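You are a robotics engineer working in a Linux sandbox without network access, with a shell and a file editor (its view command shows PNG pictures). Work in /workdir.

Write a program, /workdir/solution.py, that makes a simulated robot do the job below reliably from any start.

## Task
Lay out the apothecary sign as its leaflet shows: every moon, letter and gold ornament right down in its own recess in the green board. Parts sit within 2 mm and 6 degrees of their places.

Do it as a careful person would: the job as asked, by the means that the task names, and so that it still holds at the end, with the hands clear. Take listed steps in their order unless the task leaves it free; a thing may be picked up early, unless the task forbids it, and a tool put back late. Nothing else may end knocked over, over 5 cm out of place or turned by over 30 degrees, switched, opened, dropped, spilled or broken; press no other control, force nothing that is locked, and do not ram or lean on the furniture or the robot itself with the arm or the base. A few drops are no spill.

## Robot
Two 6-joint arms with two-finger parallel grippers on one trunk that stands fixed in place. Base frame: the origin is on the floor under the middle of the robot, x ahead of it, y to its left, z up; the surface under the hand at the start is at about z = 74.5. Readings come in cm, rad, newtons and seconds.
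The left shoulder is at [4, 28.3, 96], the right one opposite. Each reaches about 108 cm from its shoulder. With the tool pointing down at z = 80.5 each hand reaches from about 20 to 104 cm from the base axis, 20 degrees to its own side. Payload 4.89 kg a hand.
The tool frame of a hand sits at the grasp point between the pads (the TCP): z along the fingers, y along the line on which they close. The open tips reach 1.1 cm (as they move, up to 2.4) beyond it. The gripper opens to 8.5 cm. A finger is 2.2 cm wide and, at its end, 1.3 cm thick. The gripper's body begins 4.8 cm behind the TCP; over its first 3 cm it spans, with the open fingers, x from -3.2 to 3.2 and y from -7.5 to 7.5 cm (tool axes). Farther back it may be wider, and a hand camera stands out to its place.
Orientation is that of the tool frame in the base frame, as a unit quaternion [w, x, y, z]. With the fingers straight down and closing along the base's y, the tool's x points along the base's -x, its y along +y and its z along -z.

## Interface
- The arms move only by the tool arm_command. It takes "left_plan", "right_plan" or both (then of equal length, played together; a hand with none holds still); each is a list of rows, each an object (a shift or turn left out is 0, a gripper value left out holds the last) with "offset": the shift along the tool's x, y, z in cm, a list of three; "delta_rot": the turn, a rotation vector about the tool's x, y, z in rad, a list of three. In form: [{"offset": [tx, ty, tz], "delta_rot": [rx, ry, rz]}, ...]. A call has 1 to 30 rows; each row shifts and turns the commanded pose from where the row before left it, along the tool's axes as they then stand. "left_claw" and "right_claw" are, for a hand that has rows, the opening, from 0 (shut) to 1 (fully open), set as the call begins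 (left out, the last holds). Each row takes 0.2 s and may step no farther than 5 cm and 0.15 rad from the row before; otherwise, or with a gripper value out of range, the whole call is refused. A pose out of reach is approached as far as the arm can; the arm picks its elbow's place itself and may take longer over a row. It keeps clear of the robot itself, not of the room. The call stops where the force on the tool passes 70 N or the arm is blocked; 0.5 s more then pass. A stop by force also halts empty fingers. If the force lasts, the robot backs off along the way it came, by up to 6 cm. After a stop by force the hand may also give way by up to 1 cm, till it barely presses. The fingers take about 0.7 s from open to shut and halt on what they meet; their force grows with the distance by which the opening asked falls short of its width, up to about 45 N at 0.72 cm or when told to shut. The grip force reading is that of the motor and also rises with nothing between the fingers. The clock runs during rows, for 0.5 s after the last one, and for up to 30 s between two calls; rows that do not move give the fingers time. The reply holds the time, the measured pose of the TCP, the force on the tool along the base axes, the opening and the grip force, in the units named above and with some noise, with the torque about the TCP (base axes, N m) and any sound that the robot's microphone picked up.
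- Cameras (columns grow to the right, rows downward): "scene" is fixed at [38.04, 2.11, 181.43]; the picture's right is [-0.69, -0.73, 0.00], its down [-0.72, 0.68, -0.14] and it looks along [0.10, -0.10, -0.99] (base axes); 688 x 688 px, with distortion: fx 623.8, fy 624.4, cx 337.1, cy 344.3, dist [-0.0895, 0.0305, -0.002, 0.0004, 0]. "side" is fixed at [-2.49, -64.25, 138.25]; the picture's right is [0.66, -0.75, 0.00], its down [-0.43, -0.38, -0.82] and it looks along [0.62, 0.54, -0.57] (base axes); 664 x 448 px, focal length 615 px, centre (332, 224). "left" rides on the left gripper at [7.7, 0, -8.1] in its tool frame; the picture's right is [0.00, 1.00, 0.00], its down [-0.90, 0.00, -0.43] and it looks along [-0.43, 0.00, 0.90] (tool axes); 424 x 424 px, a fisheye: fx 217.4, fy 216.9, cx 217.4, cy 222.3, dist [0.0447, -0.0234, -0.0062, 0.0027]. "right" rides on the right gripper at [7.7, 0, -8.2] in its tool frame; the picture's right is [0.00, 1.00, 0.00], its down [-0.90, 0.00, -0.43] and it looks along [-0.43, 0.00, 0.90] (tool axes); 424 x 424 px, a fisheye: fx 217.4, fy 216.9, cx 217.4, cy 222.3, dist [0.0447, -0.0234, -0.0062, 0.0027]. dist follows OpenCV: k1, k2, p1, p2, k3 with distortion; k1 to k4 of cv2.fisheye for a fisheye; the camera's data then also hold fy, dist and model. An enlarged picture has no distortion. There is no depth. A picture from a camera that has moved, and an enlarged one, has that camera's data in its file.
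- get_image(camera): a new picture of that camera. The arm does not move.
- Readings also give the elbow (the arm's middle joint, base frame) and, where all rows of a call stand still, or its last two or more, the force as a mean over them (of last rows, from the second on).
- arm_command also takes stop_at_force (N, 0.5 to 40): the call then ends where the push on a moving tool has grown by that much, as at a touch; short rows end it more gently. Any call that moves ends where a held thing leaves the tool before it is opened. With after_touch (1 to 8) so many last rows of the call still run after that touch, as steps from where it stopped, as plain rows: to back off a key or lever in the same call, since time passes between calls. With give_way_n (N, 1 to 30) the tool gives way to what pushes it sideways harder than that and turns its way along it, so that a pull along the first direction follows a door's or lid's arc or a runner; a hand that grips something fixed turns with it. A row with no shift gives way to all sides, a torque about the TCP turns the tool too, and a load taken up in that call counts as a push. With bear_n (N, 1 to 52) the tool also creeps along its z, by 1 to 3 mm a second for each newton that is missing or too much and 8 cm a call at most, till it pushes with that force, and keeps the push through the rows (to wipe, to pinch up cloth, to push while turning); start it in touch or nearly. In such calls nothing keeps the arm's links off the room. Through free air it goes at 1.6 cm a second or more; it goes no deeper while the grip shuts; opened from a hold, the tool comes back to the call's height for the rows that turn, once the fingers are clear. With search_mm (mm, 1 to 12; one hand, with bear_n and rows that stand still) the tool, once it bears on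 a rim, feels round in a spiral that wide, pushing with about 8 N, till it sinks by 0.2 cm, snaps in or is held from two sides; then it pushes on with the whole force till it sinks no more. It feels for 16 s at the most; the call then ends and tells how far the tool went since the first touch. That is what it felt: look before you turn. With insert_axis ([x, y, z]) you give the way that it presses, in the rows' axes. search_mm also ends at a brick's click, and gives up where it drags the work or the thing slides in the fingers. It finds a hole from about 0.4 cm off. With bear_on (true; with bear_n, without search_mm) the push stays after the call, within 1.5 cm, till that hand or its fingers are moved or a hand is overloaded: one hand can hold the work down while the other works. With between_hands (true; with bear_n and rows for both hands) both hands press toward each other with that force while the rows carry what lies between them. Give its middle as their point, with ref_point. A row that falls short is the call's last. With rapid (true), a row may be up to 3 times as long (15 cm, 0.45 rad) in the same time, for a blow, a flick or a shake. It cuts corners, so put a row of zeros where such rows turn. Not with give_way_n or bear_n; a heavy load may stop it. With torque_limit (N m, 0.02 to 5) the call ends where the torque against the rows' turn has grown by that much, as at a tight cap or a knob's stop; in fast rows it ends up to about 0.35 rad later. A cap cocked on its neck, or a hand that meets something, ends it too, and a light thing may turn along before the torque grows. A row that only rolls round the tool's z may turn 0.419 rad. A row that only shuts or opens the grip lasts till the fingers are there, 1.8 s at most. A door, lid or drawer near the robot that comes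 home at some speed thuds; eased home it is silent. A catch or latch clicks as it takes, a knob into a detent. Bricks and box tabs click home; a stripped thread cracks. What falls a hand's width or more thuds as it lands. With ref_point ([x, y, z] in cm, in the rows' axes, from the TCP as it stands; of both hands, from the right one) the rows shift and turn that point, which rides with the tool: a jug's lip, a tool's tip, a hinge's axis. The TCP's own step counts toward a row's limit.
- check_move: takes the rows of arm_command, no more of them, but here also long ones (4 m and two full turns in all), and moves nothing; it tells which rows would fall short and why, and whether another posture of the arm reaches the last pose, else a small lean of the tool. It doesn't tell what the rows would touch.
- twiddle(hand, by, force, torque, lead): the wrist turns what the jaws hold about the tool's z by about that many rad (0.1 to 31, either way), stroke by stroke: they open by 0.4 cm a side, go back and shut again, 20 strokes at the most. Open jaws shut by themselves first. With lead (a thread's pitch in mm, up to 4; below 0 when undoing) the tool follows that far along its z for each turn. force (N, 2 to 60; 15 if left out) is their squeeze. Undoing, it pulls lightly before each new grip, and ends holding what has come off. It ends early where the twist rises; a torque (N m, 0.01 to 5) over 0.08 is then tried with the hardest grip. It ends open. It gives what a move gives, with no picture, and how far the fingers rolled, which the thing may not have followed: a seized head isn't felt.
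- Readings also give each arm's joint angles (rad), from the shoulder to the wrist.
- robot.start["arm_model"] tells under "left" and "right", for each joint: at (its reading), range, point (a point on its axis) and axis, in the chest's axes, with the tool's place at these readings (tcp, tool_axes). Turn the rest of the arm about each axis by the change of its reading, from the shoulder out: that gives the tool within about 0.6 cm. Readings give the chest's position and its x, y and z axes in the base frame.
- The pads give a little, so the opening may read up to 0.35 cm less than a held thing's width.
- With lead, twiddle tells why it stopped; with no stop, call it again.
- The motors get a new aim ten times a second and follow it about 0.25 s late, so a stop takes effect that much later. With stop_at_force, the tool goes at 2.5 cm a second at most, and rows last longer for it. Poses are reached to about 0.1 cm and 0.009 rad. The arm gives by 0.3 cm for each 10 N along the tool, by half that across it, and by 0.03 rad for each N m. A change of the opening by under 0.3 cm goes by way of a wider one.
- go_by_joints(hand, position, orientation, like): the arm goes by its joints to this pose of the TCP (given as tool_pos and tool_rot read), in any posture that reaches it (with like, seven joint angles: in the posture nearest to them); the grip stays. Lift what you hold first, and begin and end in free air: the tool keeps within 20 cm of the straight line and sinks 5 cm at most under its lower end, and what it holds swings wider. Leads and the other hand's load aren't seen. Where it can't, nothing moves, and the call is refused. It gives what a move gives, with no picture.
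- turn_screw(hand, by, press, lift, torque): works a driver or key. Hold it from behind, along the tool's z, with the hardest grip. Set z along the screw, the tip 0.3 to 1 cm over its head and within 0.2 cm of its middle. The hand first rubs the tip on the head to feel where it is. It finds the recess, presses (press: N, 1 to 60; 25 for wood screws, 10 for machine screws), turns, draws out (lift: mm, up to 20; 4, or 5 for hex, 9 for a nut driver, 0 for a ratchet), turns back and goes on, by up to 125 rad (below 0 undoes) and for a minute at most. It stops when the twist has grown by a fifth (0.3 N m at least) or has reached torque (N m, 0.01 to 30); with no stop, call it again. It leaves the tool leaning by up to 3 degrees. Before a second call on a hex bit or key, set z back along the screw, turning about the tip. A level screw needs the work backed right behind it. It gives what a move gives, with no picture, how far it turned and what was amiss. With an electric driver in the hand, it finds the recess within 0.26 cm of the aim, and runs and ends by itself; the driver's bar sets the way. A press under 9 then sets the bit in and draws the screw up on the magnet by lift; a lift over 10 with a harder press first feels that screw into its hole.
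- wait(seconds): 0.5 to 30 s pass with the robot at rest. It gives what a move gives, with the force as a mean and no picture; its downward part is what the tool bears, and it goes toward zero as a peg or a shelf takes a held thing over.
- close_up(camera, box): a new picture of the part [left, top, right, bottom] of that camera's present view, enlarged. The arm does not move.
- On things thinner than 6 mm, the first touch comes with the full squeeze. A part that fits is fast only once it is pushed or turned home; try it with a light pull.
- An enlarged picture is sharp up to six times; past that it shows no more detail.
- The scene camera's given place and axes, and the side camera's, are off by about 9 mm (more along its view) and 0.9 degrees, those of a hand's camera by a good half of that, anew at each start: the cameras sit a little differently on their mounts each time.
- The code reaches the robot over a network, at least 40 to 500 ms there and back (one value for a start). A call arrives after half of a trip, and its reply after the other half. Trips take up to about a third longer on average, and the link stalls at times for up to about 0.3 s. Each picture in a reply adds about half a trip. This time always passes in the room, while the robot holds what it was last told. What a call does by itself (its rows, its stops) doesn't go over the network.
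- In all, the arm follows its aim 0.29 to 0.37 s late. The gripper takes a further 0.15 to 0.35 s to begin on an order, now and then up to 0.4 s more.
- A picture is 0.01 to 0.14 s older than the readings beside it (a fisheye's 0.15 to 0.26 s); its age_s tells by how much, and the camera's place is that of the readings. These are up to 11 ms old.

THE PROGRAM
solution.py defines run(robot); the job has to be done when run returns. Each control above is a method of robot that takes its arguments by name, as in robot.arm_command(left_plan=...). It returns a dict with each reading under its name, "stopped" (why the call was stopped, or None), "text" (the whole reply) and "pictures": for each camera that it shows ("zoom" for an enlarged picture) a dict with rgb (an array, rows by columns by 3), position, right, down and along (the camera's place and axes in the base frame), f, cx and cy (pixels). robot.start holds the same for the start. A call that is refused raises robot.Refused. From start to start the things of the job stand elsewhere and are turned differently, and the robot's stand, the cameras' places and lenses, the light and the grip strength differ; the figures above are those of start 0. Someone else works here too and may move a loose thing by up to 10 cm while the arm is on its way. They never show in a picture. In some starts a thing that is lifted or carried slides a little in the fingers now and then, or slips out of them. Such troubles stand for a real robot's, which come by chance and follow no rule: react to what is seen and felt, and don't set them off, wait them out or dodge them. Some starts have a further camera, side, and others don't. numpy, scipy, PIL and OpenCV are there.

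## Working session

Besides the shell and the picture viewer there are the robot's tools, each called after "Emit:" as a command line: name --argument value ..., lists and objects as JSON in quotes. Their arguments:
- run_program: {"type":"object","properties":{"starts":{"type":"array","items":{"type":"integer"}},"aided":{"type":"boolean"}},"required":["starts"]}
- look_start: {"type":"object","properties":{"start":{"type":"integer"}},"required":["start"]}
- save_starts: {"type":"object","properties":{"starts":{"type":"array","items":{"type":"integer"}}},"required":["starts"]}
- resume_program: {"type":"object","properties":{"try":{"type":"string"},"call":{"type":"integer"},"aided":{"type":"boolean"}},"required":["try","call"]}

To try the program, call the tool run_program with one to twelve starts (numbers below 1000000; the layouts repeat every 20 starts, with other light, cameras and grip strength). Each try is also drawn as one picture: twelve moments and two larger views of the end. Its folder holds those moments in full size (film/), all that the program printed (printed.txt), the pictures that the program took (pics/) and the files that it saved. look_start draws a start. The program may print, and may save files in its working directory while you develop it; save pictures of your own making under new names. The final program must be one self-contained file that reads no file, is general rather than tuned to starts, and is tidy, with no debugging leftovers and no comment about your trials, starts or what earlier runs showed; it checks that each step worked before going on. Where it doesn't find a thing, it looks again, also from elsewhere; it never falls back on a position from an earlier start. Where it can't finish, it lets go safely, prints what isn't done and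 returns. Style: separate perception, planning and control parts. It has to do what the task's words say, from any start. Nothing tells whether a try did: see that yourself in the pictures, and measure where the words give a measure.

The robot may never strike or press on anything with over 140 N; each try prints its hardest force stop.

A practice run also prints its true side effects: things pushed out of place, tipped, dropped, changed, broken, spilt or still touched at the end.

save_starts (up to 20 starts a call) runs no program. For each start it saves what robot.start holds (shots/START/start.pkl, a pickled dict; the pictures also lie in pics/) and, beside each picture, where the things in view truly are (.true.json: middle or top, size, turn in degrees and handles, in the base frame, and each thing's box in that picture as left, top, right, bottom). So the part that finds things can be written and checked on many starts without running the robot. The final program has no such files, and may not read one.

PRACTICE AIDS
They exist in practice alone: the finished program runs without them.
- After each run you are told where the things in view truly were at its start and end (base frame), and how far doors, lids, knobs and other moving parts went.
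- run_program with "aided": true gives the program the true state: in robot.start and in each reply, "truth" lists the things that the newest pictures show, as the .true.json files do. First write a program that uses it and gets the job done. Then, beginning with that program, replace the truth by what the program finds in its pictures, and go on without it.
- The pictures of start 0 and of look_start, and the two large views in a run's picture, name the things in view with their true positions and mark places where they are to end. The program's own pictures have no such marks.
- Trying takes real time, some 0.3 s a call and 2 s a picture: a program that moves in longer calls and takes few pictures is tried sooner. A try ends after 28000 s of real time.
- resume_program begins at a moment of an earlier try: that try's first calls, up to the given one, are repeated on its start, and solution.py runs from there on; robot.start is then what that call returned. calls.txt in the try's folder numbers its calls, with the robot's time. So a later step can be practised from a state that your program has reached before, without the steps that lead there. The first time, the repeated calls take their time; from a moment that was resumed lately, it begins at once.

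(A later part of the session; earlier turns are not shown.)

```bash
cd /workdir && cat src/40_plan.py src/50_control.py
```

```text
# ======================================================================================
# Planning. A hand's frame is at its grasp point, with z up the fingers, y along the line
# on which they close, and the camera on the side of -x.
# ======================================================================================

SHOULDERS = {"left": np.array([4, 28.3]), "right": np.array([4, -28.3])}
REACH = 92  # of a hand that points down, from the middle of its range
RANGE_MIDDLES = {"left": np.array([4, 42, 70]), "right": np.array([4, -42, 70])}
TWIST_LIMIT = 2.8  # of a hand's yaw from the direction of its arm
FULL_OPENING = 8.5
PAD_WIDTH, FINGER_THICKNESS = 2.2, 1.3
APPROACH_GAP = 0.4  # the least by which the fingers open wider than a part to take it
RELEASE_GAP = 0.32  # and by how much to leave it in its recess
# Height of the fingertips over a part's underside, how deep they take it into its recess,
# the hand's lean and the cost. Held high, it lets the fingertips' taper pass a close
# neighbour; a leaning hand gets it away from the leaflet, but only to set it aside.
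GRASP_STYLES = [(0.55, 0.38, 0, 0), (0.78, 0.25, 0, 1), (0.6, 0, 0.3, 0.5), (0.6, 0, -0.3, 0.5)]
SET_ASIDE_COST = 4.0


@dataclass
class Table:
    """What is known of the things on the table."""
    board: np.ndarray
    leaflet: np.ndarray = None
    loose: list = field(default_factory=list)
    filled: list = field(default_factory=list)
    brushed: set = field(default_factory=set)
    extent: np.ndarray = None  # a polygon that is surely on the table

    @property
    def height(self):
        return self.board[2, 3] - BOARD_THICKNESS

    @property
    def empty(self):
        return [seat for seat in SEATS if seat not in self.filled]

    @property
    def parts(self):
        return self.loose + [Part(seat.shape, self.board @ seat.pose) for seat in self.filled]

    def over_board(self, points, by=0):
        """Which of these points lie over the board, this far inside its outline."""
        return distance_to(BOARD_OUTLINE, carry(inverse(self.board), points)[:, :2]) < -by

    def on_board(self, part):
        return self.over_board(part.outline(), 0.2).any()

    def support(self, part):
        """The height of the table or of the board's top if a part lies level on it, else None."""
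        z = self.board[2, 3] if self.on_board(part) else self.height
        leans = tilt_of(part.pose) > 0.07 or any(
            other.shape is not part.shape and part.overlaps(other) for other in self.loose)
        return z if abs(part.pose[2, 3] - z) < 0.17 and not leans else None

    def lies_flat(self, part):
        """Whether a part rests on the table itself."""
        return self.support(part) == self.height

    def stance(self, part):
        """The pose by which to take a part, without a tilt too slight to be sure of."""
        return part.pose if tilt_of(part.pose) > 0.17 else levelled(part.pose, self.support(part))

    def protrusion(self, seat, part):
        """By how much a part, as seen, stands too high in this seat; endless if not in it."""
        miss = inverse(self.board @ seat.pose) @ part.pose
        laps = 2 * np.pi / part.shape.period if part.shape.period else 0
        if (part.shape is not seat.shape or apart(miss, np.eye(4)) > 0.4 or miss[2, 3] > 0.35
                or abs(wrap(laps * yaw_of(miss))) > 0.15 * laps):
            return np.inf
        return carry(miss, part.shape.outline)[:, 2].max()

    def note_fingers(self, pose, opening):
        """Keep in mind the seated parts that fingers at this pose may have brushed."""
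        self.brushed.update(seat for seat in self.filled if clearance(
            pose, opening, Part(seat.shape, self.board @ seat.pose).brim()) < 0.2)

    def note(self, sightings):
        """Take sightings of parts on the table into what is known; gives the known parts."""
        wanted, noted = [seat.shape for seat in self.empty], []
        for seen in sort_out([part for part in sightings if self.lies_flat(part)], wanted, 0.72):
            twins = [part for part in self.loose if part.shape is seen.shape]
            known = min((part for part in twins if part not in noted), default=None,
                        key=lambda part: apart(part.pose, seen.pose))
            if known is None or (apart(known.pose, seen.pose) > 12
                                 and len(twins) < wanted.count(seen.shape)):
                self.loose.append(known := seen)
            known.adopt(seen)
            noted.append(known)
        return noted

    def leaflet_points(self):
        if self.leaflet is None:
            return np.zeros((0, 3))
        face = np.meshgrid(np.linspace(-0.5, 0.5, 43) * LEAFLET_WIDTH,
                           np.linspace(0, LEAFLET_HEIGHT, 30))
        return carry(self.leaflet @ LEAFLET_FACE, np.stack(face, -1).reshape(-1, 2))

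    def low_points(self, without):
        """Points on the top edges of the board and of all parts but one."""
        points = [part.brim() for part in self.parts if part is not without]
        points.append(carry(self.board, trace_loops([BOARD_OUTLINE], 0.25)[0]))
        points.append(carry(self.board, at_height(trace_loops(BEADING, 0.25)[0], BEADING_HEIGHT)))
        return np.concatenate(points)

    def ground_points(self, spot):
        """Points on the table and on the board's top, about a pose."""
        marks = np.arange(-6, 6, 0.5)
        grid = np.stack(np.meshgrid(marks, marks), -1).reshape(-1, 2) + spot[:2, 3]
        return np.c_[grid, self.height + BOARD_THICKNESS * self.over_board(grid)]


def tip_depth(opening):
    """How far the fingertips reach past the grasp point; they swing on a linkage."""
    return np.sqrt(5.715 ** 2 - (opening / 2 - 0.49) ** 2) - 3.27


def hand_blocks(opening, load):
    """The hand as blocks that rise without end: x from, x to, |y| from, |y| to, lowest z."""
    pad, half, tip = PAD_WIDTH / 2, opening / 2, -tip_depth(opening)
    blocks = [[-pad, pad, half, half + 1.1, tip],  # fingertips
              [-pad, pad, half, half + FINGER_THICKNESS, tip + 0.3],  # fingers
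              [-1.9, 1.9, half, half + 4, tip + 3],  # linkage
              [-3.2, 3.2, 0, min(half + 5, 7.5), 4.8],  # body
              [-10.5, 0, 0, 3, 6],  # camera
              [-6, 6, 0, 6, 12]]  # wrist
    return np.array(blocks + [[-load, load, 0, load, tip - 1]] * (load > 0))


def clearance(pose, opening, points, load=0):
    """The least level gap between these points and the hand, as it comes down to this pose
    with a load of this radius."""
    x, y, z = carry(inverse(pose), points).T[:, :, None]
    x0, x1, y0, y1, lowest = hand_blocks(opening, load).T
    dx, dy = np.maximum(x0 - x, x - x1), np.maximum(y0 - abs(y), abs(y) - y1)
    gaps = np.hypot(np.maximum(dx, 0), np.maximum(dy, 0)) + np.minimum(np.maximum(dx, dy), 0)
    return float(gaps[z > lowest - 0.08].min(initial=10))


def bearing(side, pose):
    x, y = pose[:2, 3] - SHOULDERS[side]
    return np.arctan2(y, x)


def twist(side, pose):
    return wrap(yaw_of(pose) - bearing(side, pose))


def stretch(side, pose):
    return float(np.linalg.norm(pose[:3, 3] - RANGE_MIDDLES[side]))


def nearer_side(pose):
    return min(RANGE_MIDDLES, key=lambda side: stretch(side, pose))


def reaches(side, pose):
    return stretch(side, pose) < REACH and abs(twist(side, pose)) < TWIST_LIMIT


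@dataclass(eq=False)
class Grasp:
    pose: np.ndarray  # the hand in the part's frame
    width: float
    depth: float  # to which the part can be taken into its recess; 0 if not at all
    merit: float


def pad_contact(x, y, middle, half):
    """Where two pads of this half width touch an outline: the lower and upper y, the lever
    with which they resist a turn of the part, and the x at which they bear."""
    between = abs(x - middle) < half
    x, y = x[between], y[between]
    lower, upper = x[y < y.min() + 0.025], x[y > y.max() - 0.025]
    lever = min(lower.max() - upper.min(), upper.max() - lower.min())
    bearing_at = (max(lower.min(), upper.min()) + min(lower.max(), upper.max())) / 2
    return y.min(), y.max(), lever, bearing_at


@lru_cache(None)
def grasps_of(shape):
    """The grasps from above in which a part stays as it lay, also if the aim is a little off."""
    points = trace_loops([shape.outline], 0.02)[0]
    moments = cv2.moments(np.float32(shape.outline))
    centre = np.array([moments["m10"], moments["m01"]]) / moments["m00"]
    grasps = []
    for yaw in np.radians(np.arange(0, 180, 2 if shape.period else 10)):
        back = level(0, 0, 0, -yaw)
        x, y, _ = carry(back, points).T
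        balance = carry(back, centre)[0]
        for middle in 0.15 * (np.round(balance / 0.15) + np.arange(-8, 9)):
            narrow, true, wide = (pad_contact(x, y, middle, PAD_WIDTH / 2 + error)
                                  for error in (-0.2, 0, 0.2))
            low, high, _, bearing_at = true
            slope = (wide[1] - wide[0] - narrow[1] + narrow[0]) / 0.4
            merit = (min(narrow[2], wide[2], 0.9) - 0.5 * slope
                     - 0.25 * abs(bearing_at - balance) - 0.15 * abs(middle - bearing_at))
            if merit < -0.15 or high - low > 7:
                continue
            for (tips, depth, lean, cost), flip in product(GRASP_STYLES, (0, np.pi)):
                pose = (inverse(back) @ level(middle, (low + high) / 2, tips, flip)
                        @ rigid(turn=(0, lean, 0)) @ rigid((0, 0, tip_depth(high - low))))
                grasps.append(Grasp(pose, high - low, depth if merit > 0.15 else 0, merit - cost))
    return sorted(grasps, key=lambda grasp: -grasp.merit)


class Room:
    """Rates poses of a hand near one spot by the room that is left around it."""

    def __init__(self, table, spot, without):
        low = np.concatenate([table.low_points(without), table.ground_points(spot)])
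        self.low, self.leaflet = (
            points[np.linalg.norm(points[:, :2] - spot[:2, 3], axis=1) < near]
            for points, near in ((low, 8), (table.leaflet_points(), 15)))

    def gap(self, pose, opening):
        return min(clearance(pose, opening, self.low), clearance(pose, opening, self.leaflet) - 0.7)

    def cost(self, side, pose, opening):
        gap = self.gap(pose, opening) if reaches(side, pose) else 0
        if gap < 0.03:
            return np.inf
        return (2 * max(0.6 - gap, 0) + 0.1 * max(1.5 - gap, 0) + 0.02 * twist(side, pose) ** 2
                + 0.01 * stretch(side, pose))


@dataclass
class Plan:
    side: str
    grasp: Grasp
    opening: float  # with which to come down on the part
    place: np.ndarray  # the part's pose in the board's frame; None if it has to be set aside
    score: float


def plan_transfer(table, part, seat, tried):
    """The best way to take a part up and, in the same grasp if there is one, to its seat.
    Grasps like those that have been tried in vain count for less."""
    at_part, at_seat = Room(table, part.pose, part), Room(table, table.board @ seat.pose, part)
    turns = np.arange(0, 2 * np.pi - 0.01, part.shape.period or np.pi / 6)
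    places = [seat.pose @ level(0, 0, 0, turn) for turn in turns]
    best = None
    for grasp, side in product(grasps_of(part.shape), SHOULDERS):
        if best and grasp.merit - (0 if grasp.depth else SET_ASIDE_COST) < best.score:
            continue
        pose, opening = part.pose @ grasp.pose, grasp.width + APPROACH_GAP
        alike = np.cos([yaw_of(grasp.pose) - yaw_of(other.pose) for other in tried])
        score = grasp.merit - np.sum(0.3 * alike ** 20 + 0.1 * (alike + 1))
        score -= at_part.cost(side, pose, opening)
        if score <= (best.score if best else -np.inf):
            continue
        released = raised(table.board, RECESS_DEPTH - grasp.depth)
        costs = [at_seat.cost(side, released @ place @ grasp.pose, grasp.width + RELEASE_GAP)
                 if grasp.depth else np.inf for place in places]
        score -= min(*costs, SET_ASIDE_COST)
        if best is None or score > best.score:
            opening += np.clip(at_part.gap(pose, opening) - 0.2, 0, 0.6 + 2 * tilt_of(part.pose))
            place = places[np.argmin(costs)] if min(costs) < SET_ASIDE_COST else None
            best = Plan(side, grasp, opening, place, score)
    return best


def free_spot(table, part, seat, side, grasp, near):
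    """A pose on the open table at which to set a held part down: in reach of the hand that is
    nearer to its seat, and turned as far toward that as this hand allows."""
    taken = np.concatenate([table.low_points(part), table.leaflet_points() - [7, 0, 0]])
    (x0, y0), (x1, y1) = table.extent.min(0), table.extent.max(0)
    spots = np.stack(np.meshgrid(np.arange(x0, x1), np.arange(y0, y1)), -1).reshape(-1, 2)
    spots = spots[~table.over_board(spots)]
    room = np.minimum(cKDTree(taken[:, :2]).query(spots)[0] - part.shape.radius,
                      -distance_to(table.extent, spots) - 1).clip(max=2.5)
    middle = RANGE_MIDDLES[nearer_side(table.board @ seat.pose)]
    beyond = np.linalg.norm(spots - middle[:2], axis=1) > REACH - 4
    order = np.argsort(0.04 * np.linalg.norm(spots - near[:2, 3], axis=1) - room + 5 * beyond)
    for spot in spots[order[room[order] > 0.3]]:
        there = Room(table, level(*spot, 0, 0), part)
        for turn in (0, 0.5, -0.5, 1, -1, 1.5, -1.5, 2, -2):
            pose = level(*spot, table.height, yaw_of(table.board) + turn)
            if there.cost(side, pose @ grasp.pose, grasp.width + 1) < 1.5:
                return pose
    return None


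def plan_drag(table, part):
    """A short level shift that takes a part away from what hems it in."""
    points = np.concatenate([table.low_points(part), table.leaflet_points() - [3, 0, 0]])
    points = points[(points[:, 2] > part.outline()[:, 2].min() + 0.3)
                    & (np.linalg.norm(points - part.pose[:3, 3], axis=1) < 12)]

    def room(shift):
        pose = rigid(shift) @ levelled(part.pose)
        gaps = distance_to(part.shape.outline, carry(inverse(pose), points)[:, :2])
        return gaps.min(initial=2.5) - max(distance_to(table.extent, pose[:2, 3]), 0)

    return max(at_height(circle(2.5), 0),
               key=lambda shift: sum(room(share * shift) for share in (0.25, 0.5, 0.75, 1)))


def between(side, start, goal, pace):
    """Poses in even steps to the goal, turning the way that keeps the twist within limits."""
    shift = goal[:3, 3] - start[:3, 3]
    turn = twist(side, goal) - twist(side, start) + wrap(bearing(side, goal) - bearing(side, start))
    tilt0, tilt1 = (turn_of(inverse(levelled(pose)) @ pose) for pose in (start, goal))
    angle = abs(turn) + np.linalg.norm(tilt1 - tilt0)
    count = int(np.ceil(max(np.linalg.norm(shift) / pace, angle / 0.14, 1)))
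    return [level(*(start[:3, 3] + share * shift), yaw_of(start) + share * turn)
            @ rigid(turn=tilt0 + share * (tilt1 - tilt0))
            for share in np.arange(1, count + 1) / count]


def route(table, side, start, goal, opening, load):
    """Stops on the way to a goal: straight there, or by a detour in front of the leaflet."""
    points, ways = table.leaflet_points(), []
    for back in (0, 4, 8, 14, 22):
        shift = rigid((-back, 0, 0))
        stops = [shift @ start, shift @ goal, goal] if back else [goal]
        gaps = np.array([clearance(pose, opening, points, load)
                         for a, b in zip([start] + stops, stops) for pose in between(side, a, b, 2)])
        ways.append((np.sum(np.maximum(2.5 - gaps, 0) ** 3) + 0.2 * back, stops))
        if gaps.min() > 2.5:
            break
    return min(ways, key=lambda way: way[0])[1]


def first_clear(table, side, poses, opening, load=0):
    """The first of these poses that is in reach and well clear of the leaflet, else the best."""
    points = table.leaflet_points()
    return max(poses, key=lambda pose: (reaches(side, pose),
                                        min(clearance(pose, opening, points, load), 2)))


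def vantage(table, side, spot, height):
    """A pose from which to look down on a spot, drawn back as far as need be."""
    pose = level(*spot[:2, 3], table.height + height, bearing(side, spot))
    return first_clear(table, side, [pose @ rigid((-back, 0, 0)) for back in range(0, 30, 2)],
                       FULL_OPENING)

# ======================================================================================
# Control
# ======================================================================================

FLIP = rigid(turn=(0, np.pi, 0))  # from a hand's frame to its tool frame, and back
ROWS_PER_CALL = 30
POSE_SCATTER = 0.035  # with which the arm reaches a commanded pose


class Camera:
    def __init__(self, robot, name):
        self.robot, self.name = robot, name
        self.lens = robot.start["pictures"][name]
        self.error = np.eye(4)

    def whole(self):
        return View(self.robot.get_image(camera=self.name)["pictures"][self.name], self.error)

    def close_up(self, spot, radius, reported=None):
        """An enlarged view of a level disc; the whole view if the disc is out of it."""
        pose = (camera_pose(self.lens) if reported is None else reported) @ self.error
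        pixels = to_pixels(self.lens, carry(inverse(pose), spot + at_height(circle(radius), 0)))
        size = np.array(self.lens["rgb"].shape[1::-1])
        low, high = np.clip(pixels.min(0), 0, size), np.clip(pixels.max(0) + 1, 0, size)
        if (high - low).min() < 20:
            return self.whole()
        reply = self.robot.close_up(camera=self.name, box=[int(edge) for edge in (*low, *high)])
        return View(reply["pictures"]["zoom"], self.error)


class Hand:
    """One arm. Rows are relative to the commanded pose, which is followed here as the aim."""

    def __init__(self, robot, side):
        self.robot, self.side, self.reply = robot, side, robot.start
        self.bias = np.zeros(3)  # what the readings lack to agree with the pictures' data
        self.camera = Camera(robot, side)
        self.mount = inverse(self.pose) @ camera_pose(self.camera.lens)
        self.aim, self.aim_variance = self.pose, 0.2 ** 2

    def reading(self, name):
        return self.reply[f"{self.side}_{name}"]

    @property
    def pose(self):
        w, x, y, z = self.reading("tool_rot")
        turn = Rotation.from_quat([x, y, z, w]).as_rotvec()
        return rigid(self.reading("tool_pos") + self.bias, turn) @ FLIP

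    @property
    def opening(self):
        return float(self.reading("gripper_width"))

    @property
    def force(self):
        return np.array(self.reply.get(f"{self.side}_mean force", self.reading("ft_force")))

    def pose_in(self, view):
        """The pose as a picture's data give it, which is finer than the readings."""
        return view.reported @ inverse(self.mount)

    def learn_mount(self, poses, views):
        """Tell the camera's place from the readings' bias, by views at several turns."""
        cameras = [view.reported for view in views]
        terms = np.concatenate([np.c_[camera[:3, :3], -np.eye(3, 2)] for camera in cameras])
        gaps = np.concatenate([pose[:3, 3] - camera[:3, 3] for pose, camera in zip(poses, cameras)])
        solution = np.linalg.lstsq(terms, gaps, rcond=None)[0]
        turns = [(inverse(camera) @ pose)[:3, :3] for pose, camera in zip(poses, cameras)]
        self.mount = inverse(rigid(solution[:3], Rotation.from_matrix(turns).mean().as_rotvec()))
        self.bias[:2] += solution[3:]
        self.aim = rigid((*solution[3:], 0)) @ self.aim

    def look(self, spot, radius):
        return self.camera.close_up(np.asarray(spot), radius, self.pose @ self.mount)

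    def look_past(self, spot, radius, held=np.zeros((0, 3))):
        """A view without what the gripper, and points of a held part in its frame, hide."""
        view = self.look(spot, radius)
        wide = self.opening / 2 + FINGER_THICKNESS + 0.3
        corners = np.array([(-1.4, wide, -2.7), (1.4, wide, -2.7), (-2.2, wide + 3, 1),
                            (-3.5, 7.5, 4.8), (3.5, 7.5, 4.8)])
        view.ignore(carry(self.pose_in(view), np.concatenate([corners, corners * [1, -1, 1], held])))
        return view

    def command(self, rows, opening=None, **options):
        if opening is not None:
            options[f"{self.side}_claw"] = float(np.clip(opening / FULL_OPENING, 0, 1))
        self.reply = self.robot.arm_command(**{f"{self.side}_plan": rows}, **options)
        return not self.reply["stopped"]

    def follow(self, poses, opening=None, **options):
        """Go through these poses. True if nothing stopped the hand; it is at rest either way."""
        steps = [inverse(a @ FLIP) @ b @ FLIP for a, b in zip([self.aim] + poses, poses)]
        rows = [{"offset": step[:3, 3].tolist(), "delta_rot": turn_of(step).tolist()}
                for step in steps]
        if all(self.command(rows[first:first + ROWS_PER_CALL], opening, **options)
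               for first in range(0, len(rows), ROWS_PER_CALL)):
            return True
        self.reply = self.robot.wait(seconds=0.6)
        return False

    def move(self, *stops, pace=4.0, opening=None):
        """Go through free air, coming to rest at each stop. True if the hand got there."""
        poses = []
        for start, stop in zip((self.aim,) + stops, stops):
            poses += between(self.side, start, stop, pace) + [stop] * 2
        free = self.follow(poses, opening)
        miss = inverse(stops[-1]) @ self.pose
        if not free or np.linalg.norm(miss[:3, 3]) > 0.5 or np.linalg.norm(turn_of(miss)) > 0.03:
            self.aim, self.aim_variance = self.pose, 0.1 ** 2
            return False
        self.aim_variance += (0.002 * apart(self.aim, stops[-1])) ** 2 + 0.01 ** 2
        trust = self.aim_variance / (self.aim_variance + POSE_SCATTER ** 2)
        self.aim = stops[-1] @ rigid(trust * miss[:3, 3], 0.25 * turn_of(miss))
        self.aim_variance *= 1 - trust
        return True

    def advance(self, goal, force, pace):
        """Go straight to a pose nearby, or till something resists. True if nothing did."""
        way = (goal - self.aim)[:3, 3]
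        poses = between(self.side, self.aim, goal, pace) + [goal] * 3
        free = self.follow(poses, stop_at_force=force)
        short = 0 if free else (goal - self.pose)[:3, 3] @ way / (way @ way + 1e-9)
        self.aim = rigid(-short * way) @ goal
        return free

    def lower(self, z, force, pace):
        return self.advance(lifted_to(self.aim, z), force, pace)

    def wipe(self, shift, force):
        """Go sideways while pressing down with this force."""
        poses = between(self.side, self.aim, rigid(shift) @ self.aim, 0.25)
        self.follow([self.aim] * 4 + poses, bear_n=force)
        self.aim, self.aim_variance = self.pose, 0.2 ** 2

    def rise(self, z):
        """Go straight up, if the hand is below this height. True if it got there."""
        return self.aim[2, 3] > z - 0.1 or self.move(lifted_to(self.aim, z), pace=1.5)

    def grip(self, opening):
        self.command([{}] * 6, opening)
```

```bash
cd /workdir && cat src/60_job.py
```

```text
# ======================================================================================
# The job
# ======================================================================================

TABLE_GUESS = 74.5
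PARKING = {"left": level(28, 55, 100, 0), "right": level(28, -55, 100, 0)}
LOOK_HEIGHT = 10.0  # of the grasp point over the table, to look and to travel empty
CARRY_HEIGHT = 2.9  # of a carried part's underside over the table
SQUEEZE = 0.85  # by which the opening asked falls short of a part's width
ATTEMPTS = 10  # at one seat in one round
# Turn, pitch, roll and height of the hand for the views that calibrate its camera.
CALIBRATION_VIEWS = [(0, 0, 0, 15), (1.9, 0, 0, 8), (0.7, 0.35, 0, 10), (0, -0.4, 0, 12),
                     (-0.7, 0, 0.3, 11), (-1.9, 0, 0, 8)]
# Where, in the hand's frame, to feel for a recess when the rim gives no hint.
PROBES = 0.09 * np.array([(1, 0, 0), (-1, 0, 0), (0, 1, 0), (0, -1, 0), (0, 0, 0)])


class Stuck(Exception):
    """The job cannot go on."""


@dataclass
class Hold:
    """A part between the fingers."""
    hand: Hand
    part: Part
    seat: Seat
    grasp: Grasp
    pose: np.ndarray  # of the part in the hand's frame

    @property
    def kept(self):
        return self.hand.opening > self.grasp.width - 0.5

    def body(self):
        """Points that span the part, in the hand's frame."""
        outline = 1.1 * self.part.shape.outline
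        return carry(self.pose, np.concatenate([at_height(outline, z) for z in (0, 1.5)]))

    def hand_for(self, pose, z):
        """The hand's pose that puts the part over this pose with its underside at this height."""
        return levelled(pose, z) @ inverse(self.pose)


class Job:
    def __init__(self, robot):
        self.scene = Camera(robot, "scene")
        self.hands = {side: Hand(robot, side) for side in PARKING}
        self.table = Table(level(62, 0, TABLE_GUESS + BOARD_THICKNESS, -np.pi / 2))
        self.hold = None

    # ---- Getting about -----------------------------------------------------------------

    def go(self, hand, goal, opening=None):
        """Go to a pose round the leaflet, rising before anything else."""
        load = self.hold.part.shape.radius if self.hold and self.hold.hand is hand else 0
        if not hand.rise(min(goal[2, 3], self.table.height + LOOK_HEIGHT)):
            return False
        stops = route(self.table, hand.side, hand.aim, goal, max(hand.opening, opening or 0), load)
        return hand.move(*stops, pace=2.5 if load else 4.0, opening=opening)

    def park(self, but=None):
        for hand in self.hands.values():
            if hand is not but and apart(hand.aim, PARKING[hand.side]) > 2:
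                self.go(hand, PARKING[hand.side])

    def travel(self, hand, goal, opening=FULL_OPENING):
        """Take an empty hand to a pose, with the other one out of the way."""
        self.park(but=hand)
        return self.go(hand, goal, opening)

    def nearer_hand(self, pose):
        return self.hands[nearer_side(pose)]

    # ---- Finding the board and the leaflet, and calibrating the cameras ------------------

    def sight_board(self):
        """Find the board roughly, with the scene camera or else with a hand's."""
        table = self.table
        self.park()
        middle = level(60, 0, table.board[2, 3], 0)
        whole = self.scene.whole()
        board = find_board(whole, middle, 45, table.empty)
        leaflet = find_leaflet(whole, table.height)
        table.leaflet = table.leaflet if leaflet is None else leaflet
        for hand in self.hands.values():
            if board is None:
                self.travel(hand, level(52, 0, 108, 0), opening=1)
                board = find_board(hand.look_past(middle[:3, 3], 35), middle, 45, table.empty)
        if board is None:
            raise Stuck("the board is not to be seen")
        table.board = levelled(board, middle[2, 3])

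    def calibrate_hand(self, hand):
        """Find how a hand's camera sits; gives the board's pose as that camera sees it."""
        for _ in range(3):
            board, views, poses = self.table.board, [], []
            for turn, pitch, roll, height in CALIBRATION_VIEWS:
                pose = level(*board[:2, 3], board[2, 3] + height, bearing(hand.side, board) + turn)
                self.travel(hand, pose @ rigid(turn=(roll, pitch, 0)), opening=1)
                views.append(hand.look_past(board[:3, 3], height / 2 + 9))
                poses.append(hand.pose)
            hand.learn_mount(poses, views)
            seen = find_board(views[0], board, 28, self.table.empty)
            if seen is not None:
                error, board, worst = calibrate(views, seen, self.table.empty)
                if worst < 0.06:
                    hand.camera.error = error
                    return board
            self.sight_board()
        raise Stuck(f"the {hand.side} hand's camera cannot be calibrated")

    def calibrate_cameras(self):
        table = self.table
        boards = [self.calibrate_hand(hand) for hand in self.hands.values()]
        table.board = levelled(boards[-1], np.mean([board[2, 3] for board in boards]))
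        for hand, board in zip(self.hands.values(), boards):  # make both agree on its height
            camera = raised(hand.mount @ hand.camera.error, table.board[2, 3] - board[2, 3])
            hand.camera.error = inverse(hand.mount) @ camera
        self.park()
        view = self.scene.close_up(table.board[:3, 3], 22)
        seen = find_board(view, table.board, 24, table.empty)
        if seen is not None and apart(seen, table.board) < 4:
            seen = align([view], seen, BoardEdges(table.empty), FREE, 0.4).pose
            self.scene.error = inverse(view.reported) @ table.board @ inverse(seen) @ view.pose

    # ---- Finding the parts -------------------------------------------------------------

    def survey(self):
        """Find the board, the leaflet and the parts on the table with the scene camera."""
        table, found = self.table, []
        self.sight_board()
        for x, y in product((45, 79), (-45, -15, 15, 45)):
            view = self.scene.close_up(np.array([x, y, table.height + 1]), 26)
            found += find_parts(view, level(x, y, table.height, 0), 17)
        table.loose = []
        table.loose = sort_out(filter(table.lies_flat, found), [s.shape for s in table.empty])
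        known = [part.outline() for part in table.loose] + [carry(table.board, BOARD_OUTLINE)]
        known += [] if table.extent is None else [at_height(table.extent, 0)]
        table.extent = hull_of(np.concatenate(known)[:, :2])

    def look_twice(self, hand, part):
        """Two close views of a part, from where the hand is and from a step aside."""
        spot, radius = part.pose[:3, 3] + [0, 0, 1], part.shape.radius + 2
        first = hand.look(spot, radius)
        steps = [hand.aim @ rigid((x, y, 0)) for x, y in ((8, 0), (3, 8), (3, -8), (-3, 8), (-7, 0))]
        self.travel(hand, first_clear(self.table, hand.side, steps, FULL_OPENING))
        return [first, hand.look(spot, radius)]

    def measure(self, hand, part):
        """Update the pose of a part that may lie raised or tilted. True if it is there."""
        views = self.look_twice(hand, part)
        best = triangulate(views, part.shape, part.pose, 0.5)
        for height in (0, 0.6, 1.2, 1.8) if best.likeness < 0.68 else ():
            frame = level(*part.pose[:2, 3], self.table.height + height, 0)
            readings = [triangulate(views, part.shape, seen.pose, 0.6)
                        for seen in find_parts(views[1], frame, 1.5, [part.shape])]
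            best = max(readings + [best], key=lambda reading: reading.likeness)
        if best.likeness > 0.55:
            part.adopt(best)
        return best.likeness > 0.55

    def spot_part(self, hand, part, around, half):
        """Look for a part in a square about a pose. True if it is there; its pose is then new."""
        table = self.table
        view = hand.look(np.r_[around[:2, 3], table.height + 1], half + 3)
        found = find_parts(view, level(*around[:2, 3], table.height, 0), half)
        if part in table.note(found):
            return True
        found = [seen for seen in found if seen.shape is part.shape]
        found += find_parts(view, level(*around[:2, 3], table.board[2, 3], 0), half, [part.shape])
        found = [seen for seen in found
                 if all(apart(seen.pose, other.pose) > 1 for other in table.parts if other is not part)]
        for seen in sort_out(found, [part.shape] * 2, 0.33):
            self.travel(hand, vantage(table, hand.side, seen.pose, LOOK_HEIGHT))
            if self.measure(hand, seen):
                part.adopt(seen)
                return True
        return False

    def locate(self, hand, part, near_view):
        """Look for a part where it should be, then around there; forget it if it is gone."""
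        far_view = vantage(self.table, hand.side, part.pose, 24)
        for pose, half in ((near_view, 5), (far_view, 14)):
            self.travel(hand, pose)
            if self.spot_part(hand, part, part.pose, half):
                return True
        self.table.loose.remove(part)
        return False

    def sweep_table(self, shape):
        """Search the whole table with the hand cameras till a part of this shape is known."""
        table = self.table
        for y, x in product((0, 24, 48, -24, -48), (52, 74)):
            part = Part(shape, level(x, y, table.height, 0))
            hand = self.nearer_hand(part.pose)
            self.travel(hand, vantage(table, hand.side, part.pose, 24))
            if self.spot_part(hand, part, part.pose, 14):
                table.loose.append(part)
            if any(known.shape is shape for known in table.loose):
                return

    def part_for(self, seat):
        """A loose part for this seat: one that lies on the board, else the nearest."""
        table = self.table
        for search in (lambda: None, self.survey, lambda: self.sweep_table(seat.shape)):
            search()
            parts = [part for part in table.loose if part.shape is seat.shape]
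            if parts:
                return min(parts, key=lambda part: (not table.on_board(part),
                                                    apart(part.pose, table.board @ seat.pose)))
        return None

    # ---- Handling a part ---------------------------------------------------------------

    def touch(self, hand, part):
        """Set the shut fingertips lightly on a part; gives how much higher it is than thought."""
        table = self.table
        spot = carry(part.pose, [0, 0, part.shape.top]) + [0, 0, tip_depth(0)]
        poses = [level(*spot, yaw_of(hand.aim) + turn) for turn in (0, 1.6, -1.6, 3.1)]
        pose = first_clear(table, hand.side, poses, 0)
        if not (self.travel(hand, lifted_to(pose, table.height + LOOK_HEIGHT), opening=0)
                and hand.move(raised(pose, 0.8), pace=2)):
            return np.inf
        hand.lower(spot[2] - 0.15, 6, pace=0.12)
        return hand.pose[2, 3] - spot[2]

    def drag(self, hand, part):
        """Slide a part that cannot be grasped into more room, under the fingertips."""
        if self.touch(hand, part) < 1:
            shift = plan_drag(self.table, part)
            hand.wipe(shift, 4)
            part.pose = rigid(shift) @ part.pose
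        hand.rise(self.table.height + LOOK_HEIGHT)

    def pick(self, part, seat, plan):
        """Close the fingers on a part. True if they hold it."""
        hand, grasp = self.hands[plan.side], plan.grasp
        pose = part.pose @ grasp.pose
        above = pose @ rigid((0, 0, 1.5))
        self.table.note_fingers(pose, plan.opening)
        if (self.travel(hand, lifted_to(above, self.table.height + LOOK_HEIGHT), plan.opening)
                and hand.move(above, pace=2) and hand.advance(pose, 4, pace=0.25)):
            hand.grip(grasp.width - SQUEEZE)
            held = inverse(hand.pose) @ part.pose
            held = rigid((0, -(held @ grasp.pose)[1, 3], 0)) @ held  # the pads centre it
            if abs(hand.opening - grasp.width) < 0.45:
                self.hold = Hold(hand, part, seat, grasp, held)
                return True
            hand.grip(max(plan.opening, hand.opening + RELEASE_GAP))
        hand.rise(self.table.height + LOOK_HEIGHT)
        return False

    def let_go(self, gap):
        """Open and rise, leaving the part where the hand was."""
        hold, self.hold = self.hold, None
        hand = hold.hand
        hand.grip(max(hand.opening, hold.grasp.width) + gap)
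        hold.part.pose = levelled(hand.pose @ hold.pose, self.table.height)
        self.table.note_fingers(hand.pose, hand.opening)
        hand.rise(self.table.height + LOOK_HEIGHT)

    def convey(self, goal):
        """Lift the held part and take the hand to a pose. False if the part is lost."""
        hold = self.hold
        hand, start = hold.hand, hold.hand.pose
        for _ in range(2):
            if hold.kept and not self.go(hand, goal):
                hand.grip(hold.grasp.width - SQUEEZE)
            else:
                break
        if hold.kept:
            return True
        self.let_go(RELEASE_GAP)
        back = (start - hand.pose)[:3, 3] * [1, 1, 0]  # a loss is noticed some way further on
        hold.part.pose = rigid(back * 8 / max(np.linalg.norm(back), 8)) @ hold.part.pose
        return False

    def put_down(self, spot=None):
        """Set the held part on the open table, to take it afresh from there."""
        table, hold = self.table, self.hold
        if spot is None:
            spot = free_spot(table, hold.part, hold.seat, hold.hand.side, hold.grasp, hold.hand.pose)
        spot = hold.part.pose if spot is None else spot
        if self.convey(hold.hand_for(spot, table.height + CARRY_HEIGHT)):
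            hold.hand.lower(hold.hand_for(spot, table.height - 0.3)[2, 3], 3, pace=0.2)
            self.let_go(0.8)

    def sight_recess(self, seat):
        """Measure the board afresh, close by this seat. False if it is no longer there."""
        table, hold = self.table, self.hold
        view = hold.hand.look_past((table.board @ seat.pose)[:3, 3], 6, hold.body())
        fit = align([view], table.board, BoardEdges(table.empty), LEVEL, 0.6)
        if fit.quality > 0.55:
            table.board = fit.pose
        return fit.quality > 0.55

    def check_hold(self):
        """Measure how the part lies in the hand. False if it has slid too far to trust that."""
        hold = self.hold
        hand, shape = hold.hand, hold.part.shape
        view = hand.look((hand.pose @ hold.pose)[:3, 3] + [0, 0, 0.8], shape.radius + 1)
        expected = hand.pose_in(view) @ hold.pose
        seen = track(hold.part, view, expected)
        if seen is None:
            return False
        slide = inverse(expected) @ seen
        slide = slide if shape.period else rigid(slide[:3, 3])
        hold.pose = hold.pose @ slide
        return apart(slide, np.eye(4)) < 0.2 and abs(yaw_of(slide)) < 0.1

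    def insert(self, place):
        """From over its recess, feel the held part into it. True if it went in."""
        table, hold = self.table, self.hold
        hand, nudge = hold.hand, np.zeros(3)

        def sinks(rim, depth):
            free = hand.lower(rim - depth, 12, pace=0.08) and hand.force[2] < 2
            return hand.pose[2, 3] < rim - (0.05 if free else 0.3)

        for probe in PROBES:
            if not (self.check_hold() and hold.kept):
                break
            entry = rigid(nudge) @ hold.hand_for(table.board @ place, table.board[2, 3])
            hand.move(lifted_to(entry, hand.aim[2, 3]), raised(entry, 0.25), pace=0.6)
            if sinks(entry[2, 3], 0.2) and sinks(entry[2, 3], hold.grasp.depth):
                return hold.kept
            push = hand.force * [1, 1, 0]
            strength = np.linalg.norm(push)
            nudge = nudge + 0.06 * push / strength if strength > 0.7 else entry[:3, :3] @ probe
            hand.rise(entry[2, 3] + 0.5)
        return False

    def deliver(self, place):
        """Take the held part to its seat. True if it was let go in the recess."""
        table, hold = self.table, self.hold
        seat, source = hold.seat, hold.part.pose if table.lies_flat(hold.part) else None
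        hover = hold.hand_for(table.board @ place, table.height + CARRY_HEIGHT)
        sights = [hover @ rigid((x, 0, z)) for x, z in ((5.5, 0), (4.5, 1), (3.5, 2), (2, 3), (0, 4))]
        if not self.convey(first_clear(table, hold.hand.side, sights, hold.grasp.width,
                                       seat.shape.radius)):
            return False
        if not self.sight_recess(seat):
            self.put_down(source)
            self.survey()
            return False
        if not self.convey(hold.hand_for(table.board @ place, table.height + CARRY_HEIGHT)):
            return False
        if not self.insert(place):
            self.put_down()
            return False
        self.let_go(RELEASE_GAP)
        hold.part.pose = table.board @ place
        return True

    # ---- The whole ---------------------------------------------------------------------

    def accept(self, hand, seat, part):
        """Count the seat as filled if this part, as just measured, is down in it. Where the
        pictures leave a doubt, as they do with gold, the fingers feel how high it stands."""
        table = self.table
        protrusion = table.protrusion(seat, part)
        down = protrusion < 0.22 and not part.shape.gold
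        if not down and protrusion < np.inf:
            down = self.touch(hand, Part(seat.shape, table.board @ seat.pose)) < 0.11
            hand.rise(table.height + LOOK_HEIGHT)
        if down:
            table.loose.remove(part)
            table.filled.append(seat)
        return down

    def attempt(self, seat, part, tried):
        """One go at getting a part into its seat, or else to where it is easier to take."""
        table = self.table
        plan = plan_transfer(table, part, seat, tried)
        hand = self.hands[plan.side] if plan else self.nearer_hand(part.pose)
        views = [vantage(table, hand.side, part.pose, LOOK_HEIGHT)]
        if plan:
            views.insert(0, levelled(part.pose @ plan.grasp.pose, table.height + LOOK_HEIGHT))
        found = self.locate(hand, part, first_clear(table, hand.side, views, FULL_OPENING))
        if not found or self.accept(hand, seat, part):
            return
        lies_level = table.support(part) is not None
        part.pose = table.stance(part)
        plan = plan_transfer(table, part, seat, tried)
        if plan is None:
            return self.drag(hand, part)
        hand = self.hands[plan.side]
        if not self.pick(part, seat, plan):
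            tried.append(plan.grasp)
            if len(tried) % 2 == 0:
                self.drag(hand, part)
        elif plan.place is None or not lies_level:
            self.put_down()
        elif not (self.deliver(plan.place) and self.measure(hand, part)
                  and self.accept(hand, seat, part)):
            tried.append(plan.grasp)

    def fill(self, seat):
        """Get a part into this seat, trying afresh after each mishap."""
        tried = []
        for _ in range(ATTEMPTS):
            part = None if seat in self.table.filled else self.part_for(seat)
            if part is None:
                return
            self.attempt(seat, part, tried)

    def review(self):
        """Look over the sign with the hands away; a seat in doubt counts as empty again."""
        table = self.table
        self.sight_board()
        view = self.scene.close_up(table.board[:3, 3], 19)
        table.board = align([view], table.board, BoardEdges(table.empty, True), LEVEL, 0.6).pose
        for seat in list(table.filled):
            pose = table.board @ seat.pose
            seen = inspect(view, seat.shape, pose, 0.3, foot=False)
            if seat in table.brushed or seen.likeness < 0.45 or apart(seen.pose, pose) > 0.3:
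                table.filled.remove(seat)
                table.loose.append(Part(seat.shape, pose))
        table.brushed.clear()

    def do(self):
        self.sight_board()
        self.calibrate_cameras()
        self.survey()
        for rounds_left in (2, 1, 0):
            for seat in self.table.empty:
                self.fill(seat)
            if rounds_left:
                self.review()
            if not self.table.empty:
                return

    def withdraw(self):
        """Set down anything that is still held, and take the hands away."""
        if self.hold:
            self.put_down()
        self.park()


def run(robot):
    job = Job(robot)
    for stage in (job.do, job.withdraw):
        try:
            stage()
        except (Stuck, robot.Refused) as trouble:
            print(f"Stopped: {trouble}")
    for seat in job.table.empty:
        print(f"Not done: the {seat.shape.name} is not in its recess.")
    if not job.table.empty:
        print("The sign is laid out.")
```

```bash
cd /workdir && cat dev/debug.py dev/drop.py dev/odd.py dev/mk.sh dev/mkdrop.sh dev/show.py; ls; ls runs 2>/dev/null | tail -20
```

```text
# ---------------- development logging ----------------
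import time as _time, traceback as _tb
np.set_printoptions(suppress=True, precision=2, linewidth=200)
_LIMIT=620
def _p(T): return 'None' if T is None else '(%.2f %.2f %.2f y%.1f t%.1f)'%(*T[:3,3],np.degrees(yaw_of(T)),np.degrees(tilt_of(T)))
def _v(a,k=1): return '['+' '.join('%.1f'%(x*k) for x in a)+']'
_n=[0]
def _log(*a): print('[%d]'%_n[0],*a)
def _wrap(owner,name,after,before=None):
    f=owner[name] if isinstance(owner,dict) else getattr(owner,name)
    def g(*a,**k):
        if before: before(*a,**k)
        r=f(*a,**k)
        try: after(r,*a,**k)
        except Exception as e: print('logfail',name,repr(e))
        return r
    if isinstance(owner,dict): owner[name]=g
    else: setattr(owner,name,g)
_G=globals(); _S={}
_wrap(_G,'calibrate',lambda r,*a:_log('calib',r[0][:3,3].round(3),(turn_of(r[0])*57.3).round(2),_p(r[1]),round(r[2],3)))
_wrap(Job,'calibrate_cameras',lambda r,j:[_log('CAM',k,c.error.round(6).tolist(),m.round(6).tolist()) for k,c,m in [(s,h.camera,h.mount) for s,h in j.hands.items()]+[('scene',j.scene,np.eye(4))]])
_wrap(Hand,'learn_mount',lambda r,h,*a:_log('mount',h.mount[:3,3],h.bias))
_wrap(_G,'find_leaflet',lambda r,*a:_log('leaflet',_p(r)))
_wrap(_G,'find_board',lambda r,*a:_log('find_board',_p(r),'q%.2f'%_S['fit'][0].quality))
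_wrap(_G,'free_spot',lambda r,*a:_log('  free_spot',_p(r)))
def _plan(j,p,s,r): _log('PLAN',p.shape.name,_p(p.pose),'%s g%s w%.2f o%.2f m%.2f s%.2f %s'%(r.side,_p(r.grasp.pose),r.grasp.width,r.opening,r.grasp.merit,r.score,'ASIDE' if r.place is None else ''))
_wrap(Job,'drag',lambda r,j,h,p:_log('DRAG',p.shape.name,_p(_S['dr']),'->',_p(p.pose)),lambda j,h,p:_S.update(dr=p.pose))
_wrap(Job,'touch',lambda r,j,h,p:_log('  touch %.1f'%(r*10),_v(h.force)))
_wrap(Hand,'wipe',lambda r,h,*a:_log('  wipe',_p(h.pose),_v(h.force)))
_wrap(_G,'minimize',lambda r,*a,**k:_S.update(part=Part(None,None,-r.fun)))
_wrap(Job,'survey',lambda r,j:_log('SURVEY',len(j.table.loose),[(p.shape.name[-6:],round(p.likeness,2)) for p in j.table.loose if p.likeness<0.8]))
_wrap(Job,'check_hold',lambda r,j:_log('  hold' if r else '  SLID hold',_p(j.hold.pose),'l%.2f'%_S['part'].likeness,'d',_v(j.hold.pose[:2,3]-_S['h'][:2,3],10),'%.1f'%np.degrees(wrap(yaw_of(j.hold.pose)-yaw_of(_S['h']))),'w',j.hold.hand.opening,j.hold.hand.reading('gripper_force')),lambda j:_S.update(h=j.hold.pose.copy()))
_wrap(Job,'pick',lambda r,j,p,s,pl:r or _log('  PICK FAILED w',j.hands[pl.side].opening),_plan)
_wrap(Job,'convey',lambda r,j,*a:r or _log('  LOST'))
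_wrap(Job,'spot_part',lambda r,j,h,p,a,half:(r and half==5 and apart(p.pose,a)<.6) or _log('  SPOT',r,half,h.side,p.shape.name,_p(a),'->',_p(p.pose)))
_wrap(Job,'measure',lambda r,j,h,p:_log('  measure' if r else '  MEASURE FAILED',h.side,p.shape.name,_p(p.pose),'d',_v((p.pose-_S['m'])[:3,3],10),'l',*['%.2f'%l for l in sorted(_S['tri'])[-2:]]),lambda j,h,p:_S.update(m=p.pose.copy(),tri=[]))
_wrap(_G,'triangulate',lambda r,*a:_S['tri'].append(r.likeness))
_wrap(Job,'put_down',lambda r,j,*a:_log('  PUT DOWN'))
_wrap(Job,'insert',lambda r,*a:r or _log('  INSERT FAILED'))
_wrap(Job,'accept',lambda r,j,h,s,p:(r or j.table.on_board(p)) and _log('  seated' if r else '  NOT SEATED'))
_wrap(Job,'review',lambda r,j:_log('review',_p(j.table.board),[s.shape.name for s in j.table.empty],' '.join('%.2f/%.1f'%x for x in _S['rev'][-17:])),lambda j:_S.update(rev=[]))
_wrap(_G,'inspect',lambda r,v,s,g,*a,**k:(_S.update(part=r),_S.setdefault('rev',[]).append((r.likeness,10*apart(r.pose,g)))))
_wrap(_G,'align',lambda r,*a:_S.update(fit=(r,a[1])))
_wrap(Job,'sight_recess',lambda r,j,s:_log('  board' if r else '  BOARD GONE',_p(_S['fit'][0].pose),'q%.2f n%d'%(_S['fit'][0].quality,len(_S['fit'][0].points)),'d',_v((_S['fit'][0].pose@s.pose-_S['fit'][1]@s.pose)[:2,3],10)))
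_wrap(Hand,'advance',lambda r,h,g,force,pace:(force>6 or (not r and force==4)) and _log('  lower' if r else '  TOUCH',force,_v((h.pose-h.aim)[:2,3],10),'short %.1f'%((h.pose-g)[2,3]*10),_v(h.force)))
_wrap(Hand,'command',lambda r,h,*a,**k:r or 'as much as was asked' in h.reply['stopped'] or _S.update(stop=h.reply['stopped']) or _log('  STOP',h.reply['stopped'][:62],'w',h.opening,_p(h.pose)))
_wrap(Hand,'move',lambda r,h,*s,**k:r or 'left the tool' in _S.pop('stop','') or _log('  MOVE MISSED',_p(s[-1]),_p(h.pose)))
_wrap(Hand,'grip',lambda r,h,o:max(abs(h.pose[2,3]-_S['gz']),abs(h.pose[2,3]-h.aim[2,3])/2)>0.07 and _log('  GRIP z-aim %.1f -> %.1f'%((_S['gz']-h.aim[2,3])*10,(h.pose[2,3]-h.aim[2,3])*10),'w',h.opening,_v(h.force)),lambda h,o:_S.update(gz=h.pose[2,3]))
class _Over(Exception): pass
class _Counted:
    def __init__(s,r): s._r=r
    def __getattr__(s,k):
        v=getattr(s._r,k)
        if k in('arm_command','close_up','get_image','wait','check_move'):
            def g(**a):
                _n[0]+=1
                if _n[0]>_LIMIT: raise _Over()
                r=v(**a); _S['truth']=r.get('truth') or _S.get('truth'); return r
            return g
        return v
_run=run
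def run(robot):
    t=_time.process_time()
    try: _run(_Counted(robot))
    except _Over: print('OVER')
    except Exception: print(_tb.format_exc()[-1200:])
    print('cpu',round(_time.process_time()-t)); print('\n'.join(['.'*99]*22))

# ---- deliberate drops, to practise recovery
_LIMIT=1500
_rng=np.random.default_rng(SEED); _dropped=set(); _deliver=Job.deliver
def _dropper(j,place):
    h=j.hold; t=j.table
    if h.seat in _dropped: return _deliver(j,place)
    _dropped.add(h.seat)
    for _ in range(99):
        kind=_rng.choice(['seated','loose','edge','recess'],p=[.4,.25,.2,.15])
        c={'seated':[(t.board@s.pose)[:2,3] for s in t.filled],'loose':[p.pose[:2,3] for p in t.loose if p is not h.part],
           'edge':list(carry(t.board,trace_loops([BOARD_OUTLINE],2)[0])[:,:2]),'recess':[(t.board@s.pose)[:2,3] for s in t.empty]}[kind]
        if not c: continue
        xy=c[_rng.integers(len(c))]+_rng.normal(0,1.3,2)
        goal=h.hand_for(level(*xy,0,_rng.uniform(0,6.3)),t.height+CARRY_HEIGHT)
        if reaches(h.hand.side,goal) and clearance(goal,8,t.leaflet_points(),4)>3 and distance_to(t.extent,xy)<-2.5: break
    if j.convey(goal):
        _log('DROP',kind,h.part.shape.name,xy.round(1))
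        j.let_go(0.5); h.part.pose=rigid((*_rng.normal(0,2,2),0))@h.part.pose; _S['drop']=xy
    return False
Job.deliver=_dropper
def _truth(r,j,h,p,*a):
    if _S.get('truth') and 'drop' in _S:
        xy=_S.pop('drop'); k=p.shape.name.lower().replace('left ','').replace('right ','')
        c=[x for x in _S['truth'] if k in x['name'] and np.linalg.norm(np.array(x['centre'][:2])-xy)<7]
        _log('  TRUTH',[(x['centre'],x['yaw'],x['tilt']) for x in c],'found',r and _p(p.pose@rigid((0,0,.65))))
_wrap(Job,'locate',_truth)
# prints only the unusual lines of run logs
import sys,re,glob
for d in sorted(sum([glob.glob('runs/'+a) for a in sys.argv[1:]],[])):
    print('==',d); last=''
    for l in open(d+'/printed.txt'):
        l=l.rstrip()
        if l.startswith('...') or 'CAM' in l or 'mount' in l or 'leaflet (' in l: continue
        f=lambda p:[float(x) for x in re.search(p,l).groups()]
        odd=True
        if 'find_board' in l: odd=f(r'q(\S+)')[0]<0.62
        elif 'calib [' in l: odd=float(l.split()[-1])>0.04
        elif 'SURVEY 17 []' in l or l.endswith('  seated'): odd=False
        elif 'PLAN' in l:
            odd='ASIDE' in l or 'None' in l; last=l
        elif '  board (' in l:
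            q,a,b=f(r'q(\S+) n\d+ d \[(\S+) (\S+)\]'); odd=q<0.63 or max(abs(a),abs(b))>1.6
        elif '  hold (' in l:
            q,a,b,y=f(r' l(\S+) d \[(\S+) (\S+)\] (\S+)'); odd=q<0.25 or max(abs(a),abs(b))>1.2 or (abs(y)>2 and 'full' not in last)
        elif '  lower' in l:
            odd=max(map(abs,f(r'\[(\S+) (\S+) (\S+)\]$')))>1.9
        elif '  measure' in l:
            t,a,b,c=f(r' t(\S+)\) d \[(\S+) (\S+) (\S+)\]'); lk=float(l.split()[-1]); g='gold' in l
            odd=max(abs(a),abs(b))>1.6 or abs(c)>0.9 or lk<(0.62 if g else .78) or (t>3.2 and not g)
        elif 'review' in l:
            v=[tuple(map(float,x.split('/'))) for x in l.split('] ')[-1].split()]
            l=l[:l.rindex('] ')+1]+' min l %.2f max d %.1f'%(min(x[0] for x in v),max(x[1] for x in v)) if v else l
        if odd:
            if last and last!=l and l.split('] ')[-1].startswith(' '): print(last[:150])
            if 'PLAN' in l or l.split('] ')[-1].startswith(' '): last=''
            print(l[:190])
#!/bin/bash
cd /workdir; dev/build.sh; cat dev/sol.py dev/debug.py > solution.py; python3 -c "import ast;ast.parse(open('solution.py').read())"; python3 -m pyflakes dev/sol.py 2>/dev/null
#!/bin/bash
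cd /workdir; dev/mk.sh; sed "s/SEED/$1/" dev/drop.py >> solution.py
from rl import *
# show.py size cols run:call,call ...
size,cols=int(sys.argv[1]),int(sys.argv[2]); ims=[];lab=[]
for a in sys.argv[3:]:
    n,c=a.split(':'); r=Run(n)
    for k in c.split(','):
        k=max(x for x in r.pic if x<=int(k)); ims.append(cv2.imread(r.pic[k])[...,::-1]); lab.append(k)
from mont import mont
mont(ims,'/tmp/m.png',cols,size,lab)
dev
pics
runs
shots
solution.py
src
start0
006_start1
006_start2
006_start3
006_start4
006_start5
006_start6
006_start7
006_start8
006_start9
007_start5
008_start5
009_start5
010_start5
011_start5
012_start16
012_start5
013_start16
014_start14
014_start7
014_start9
```

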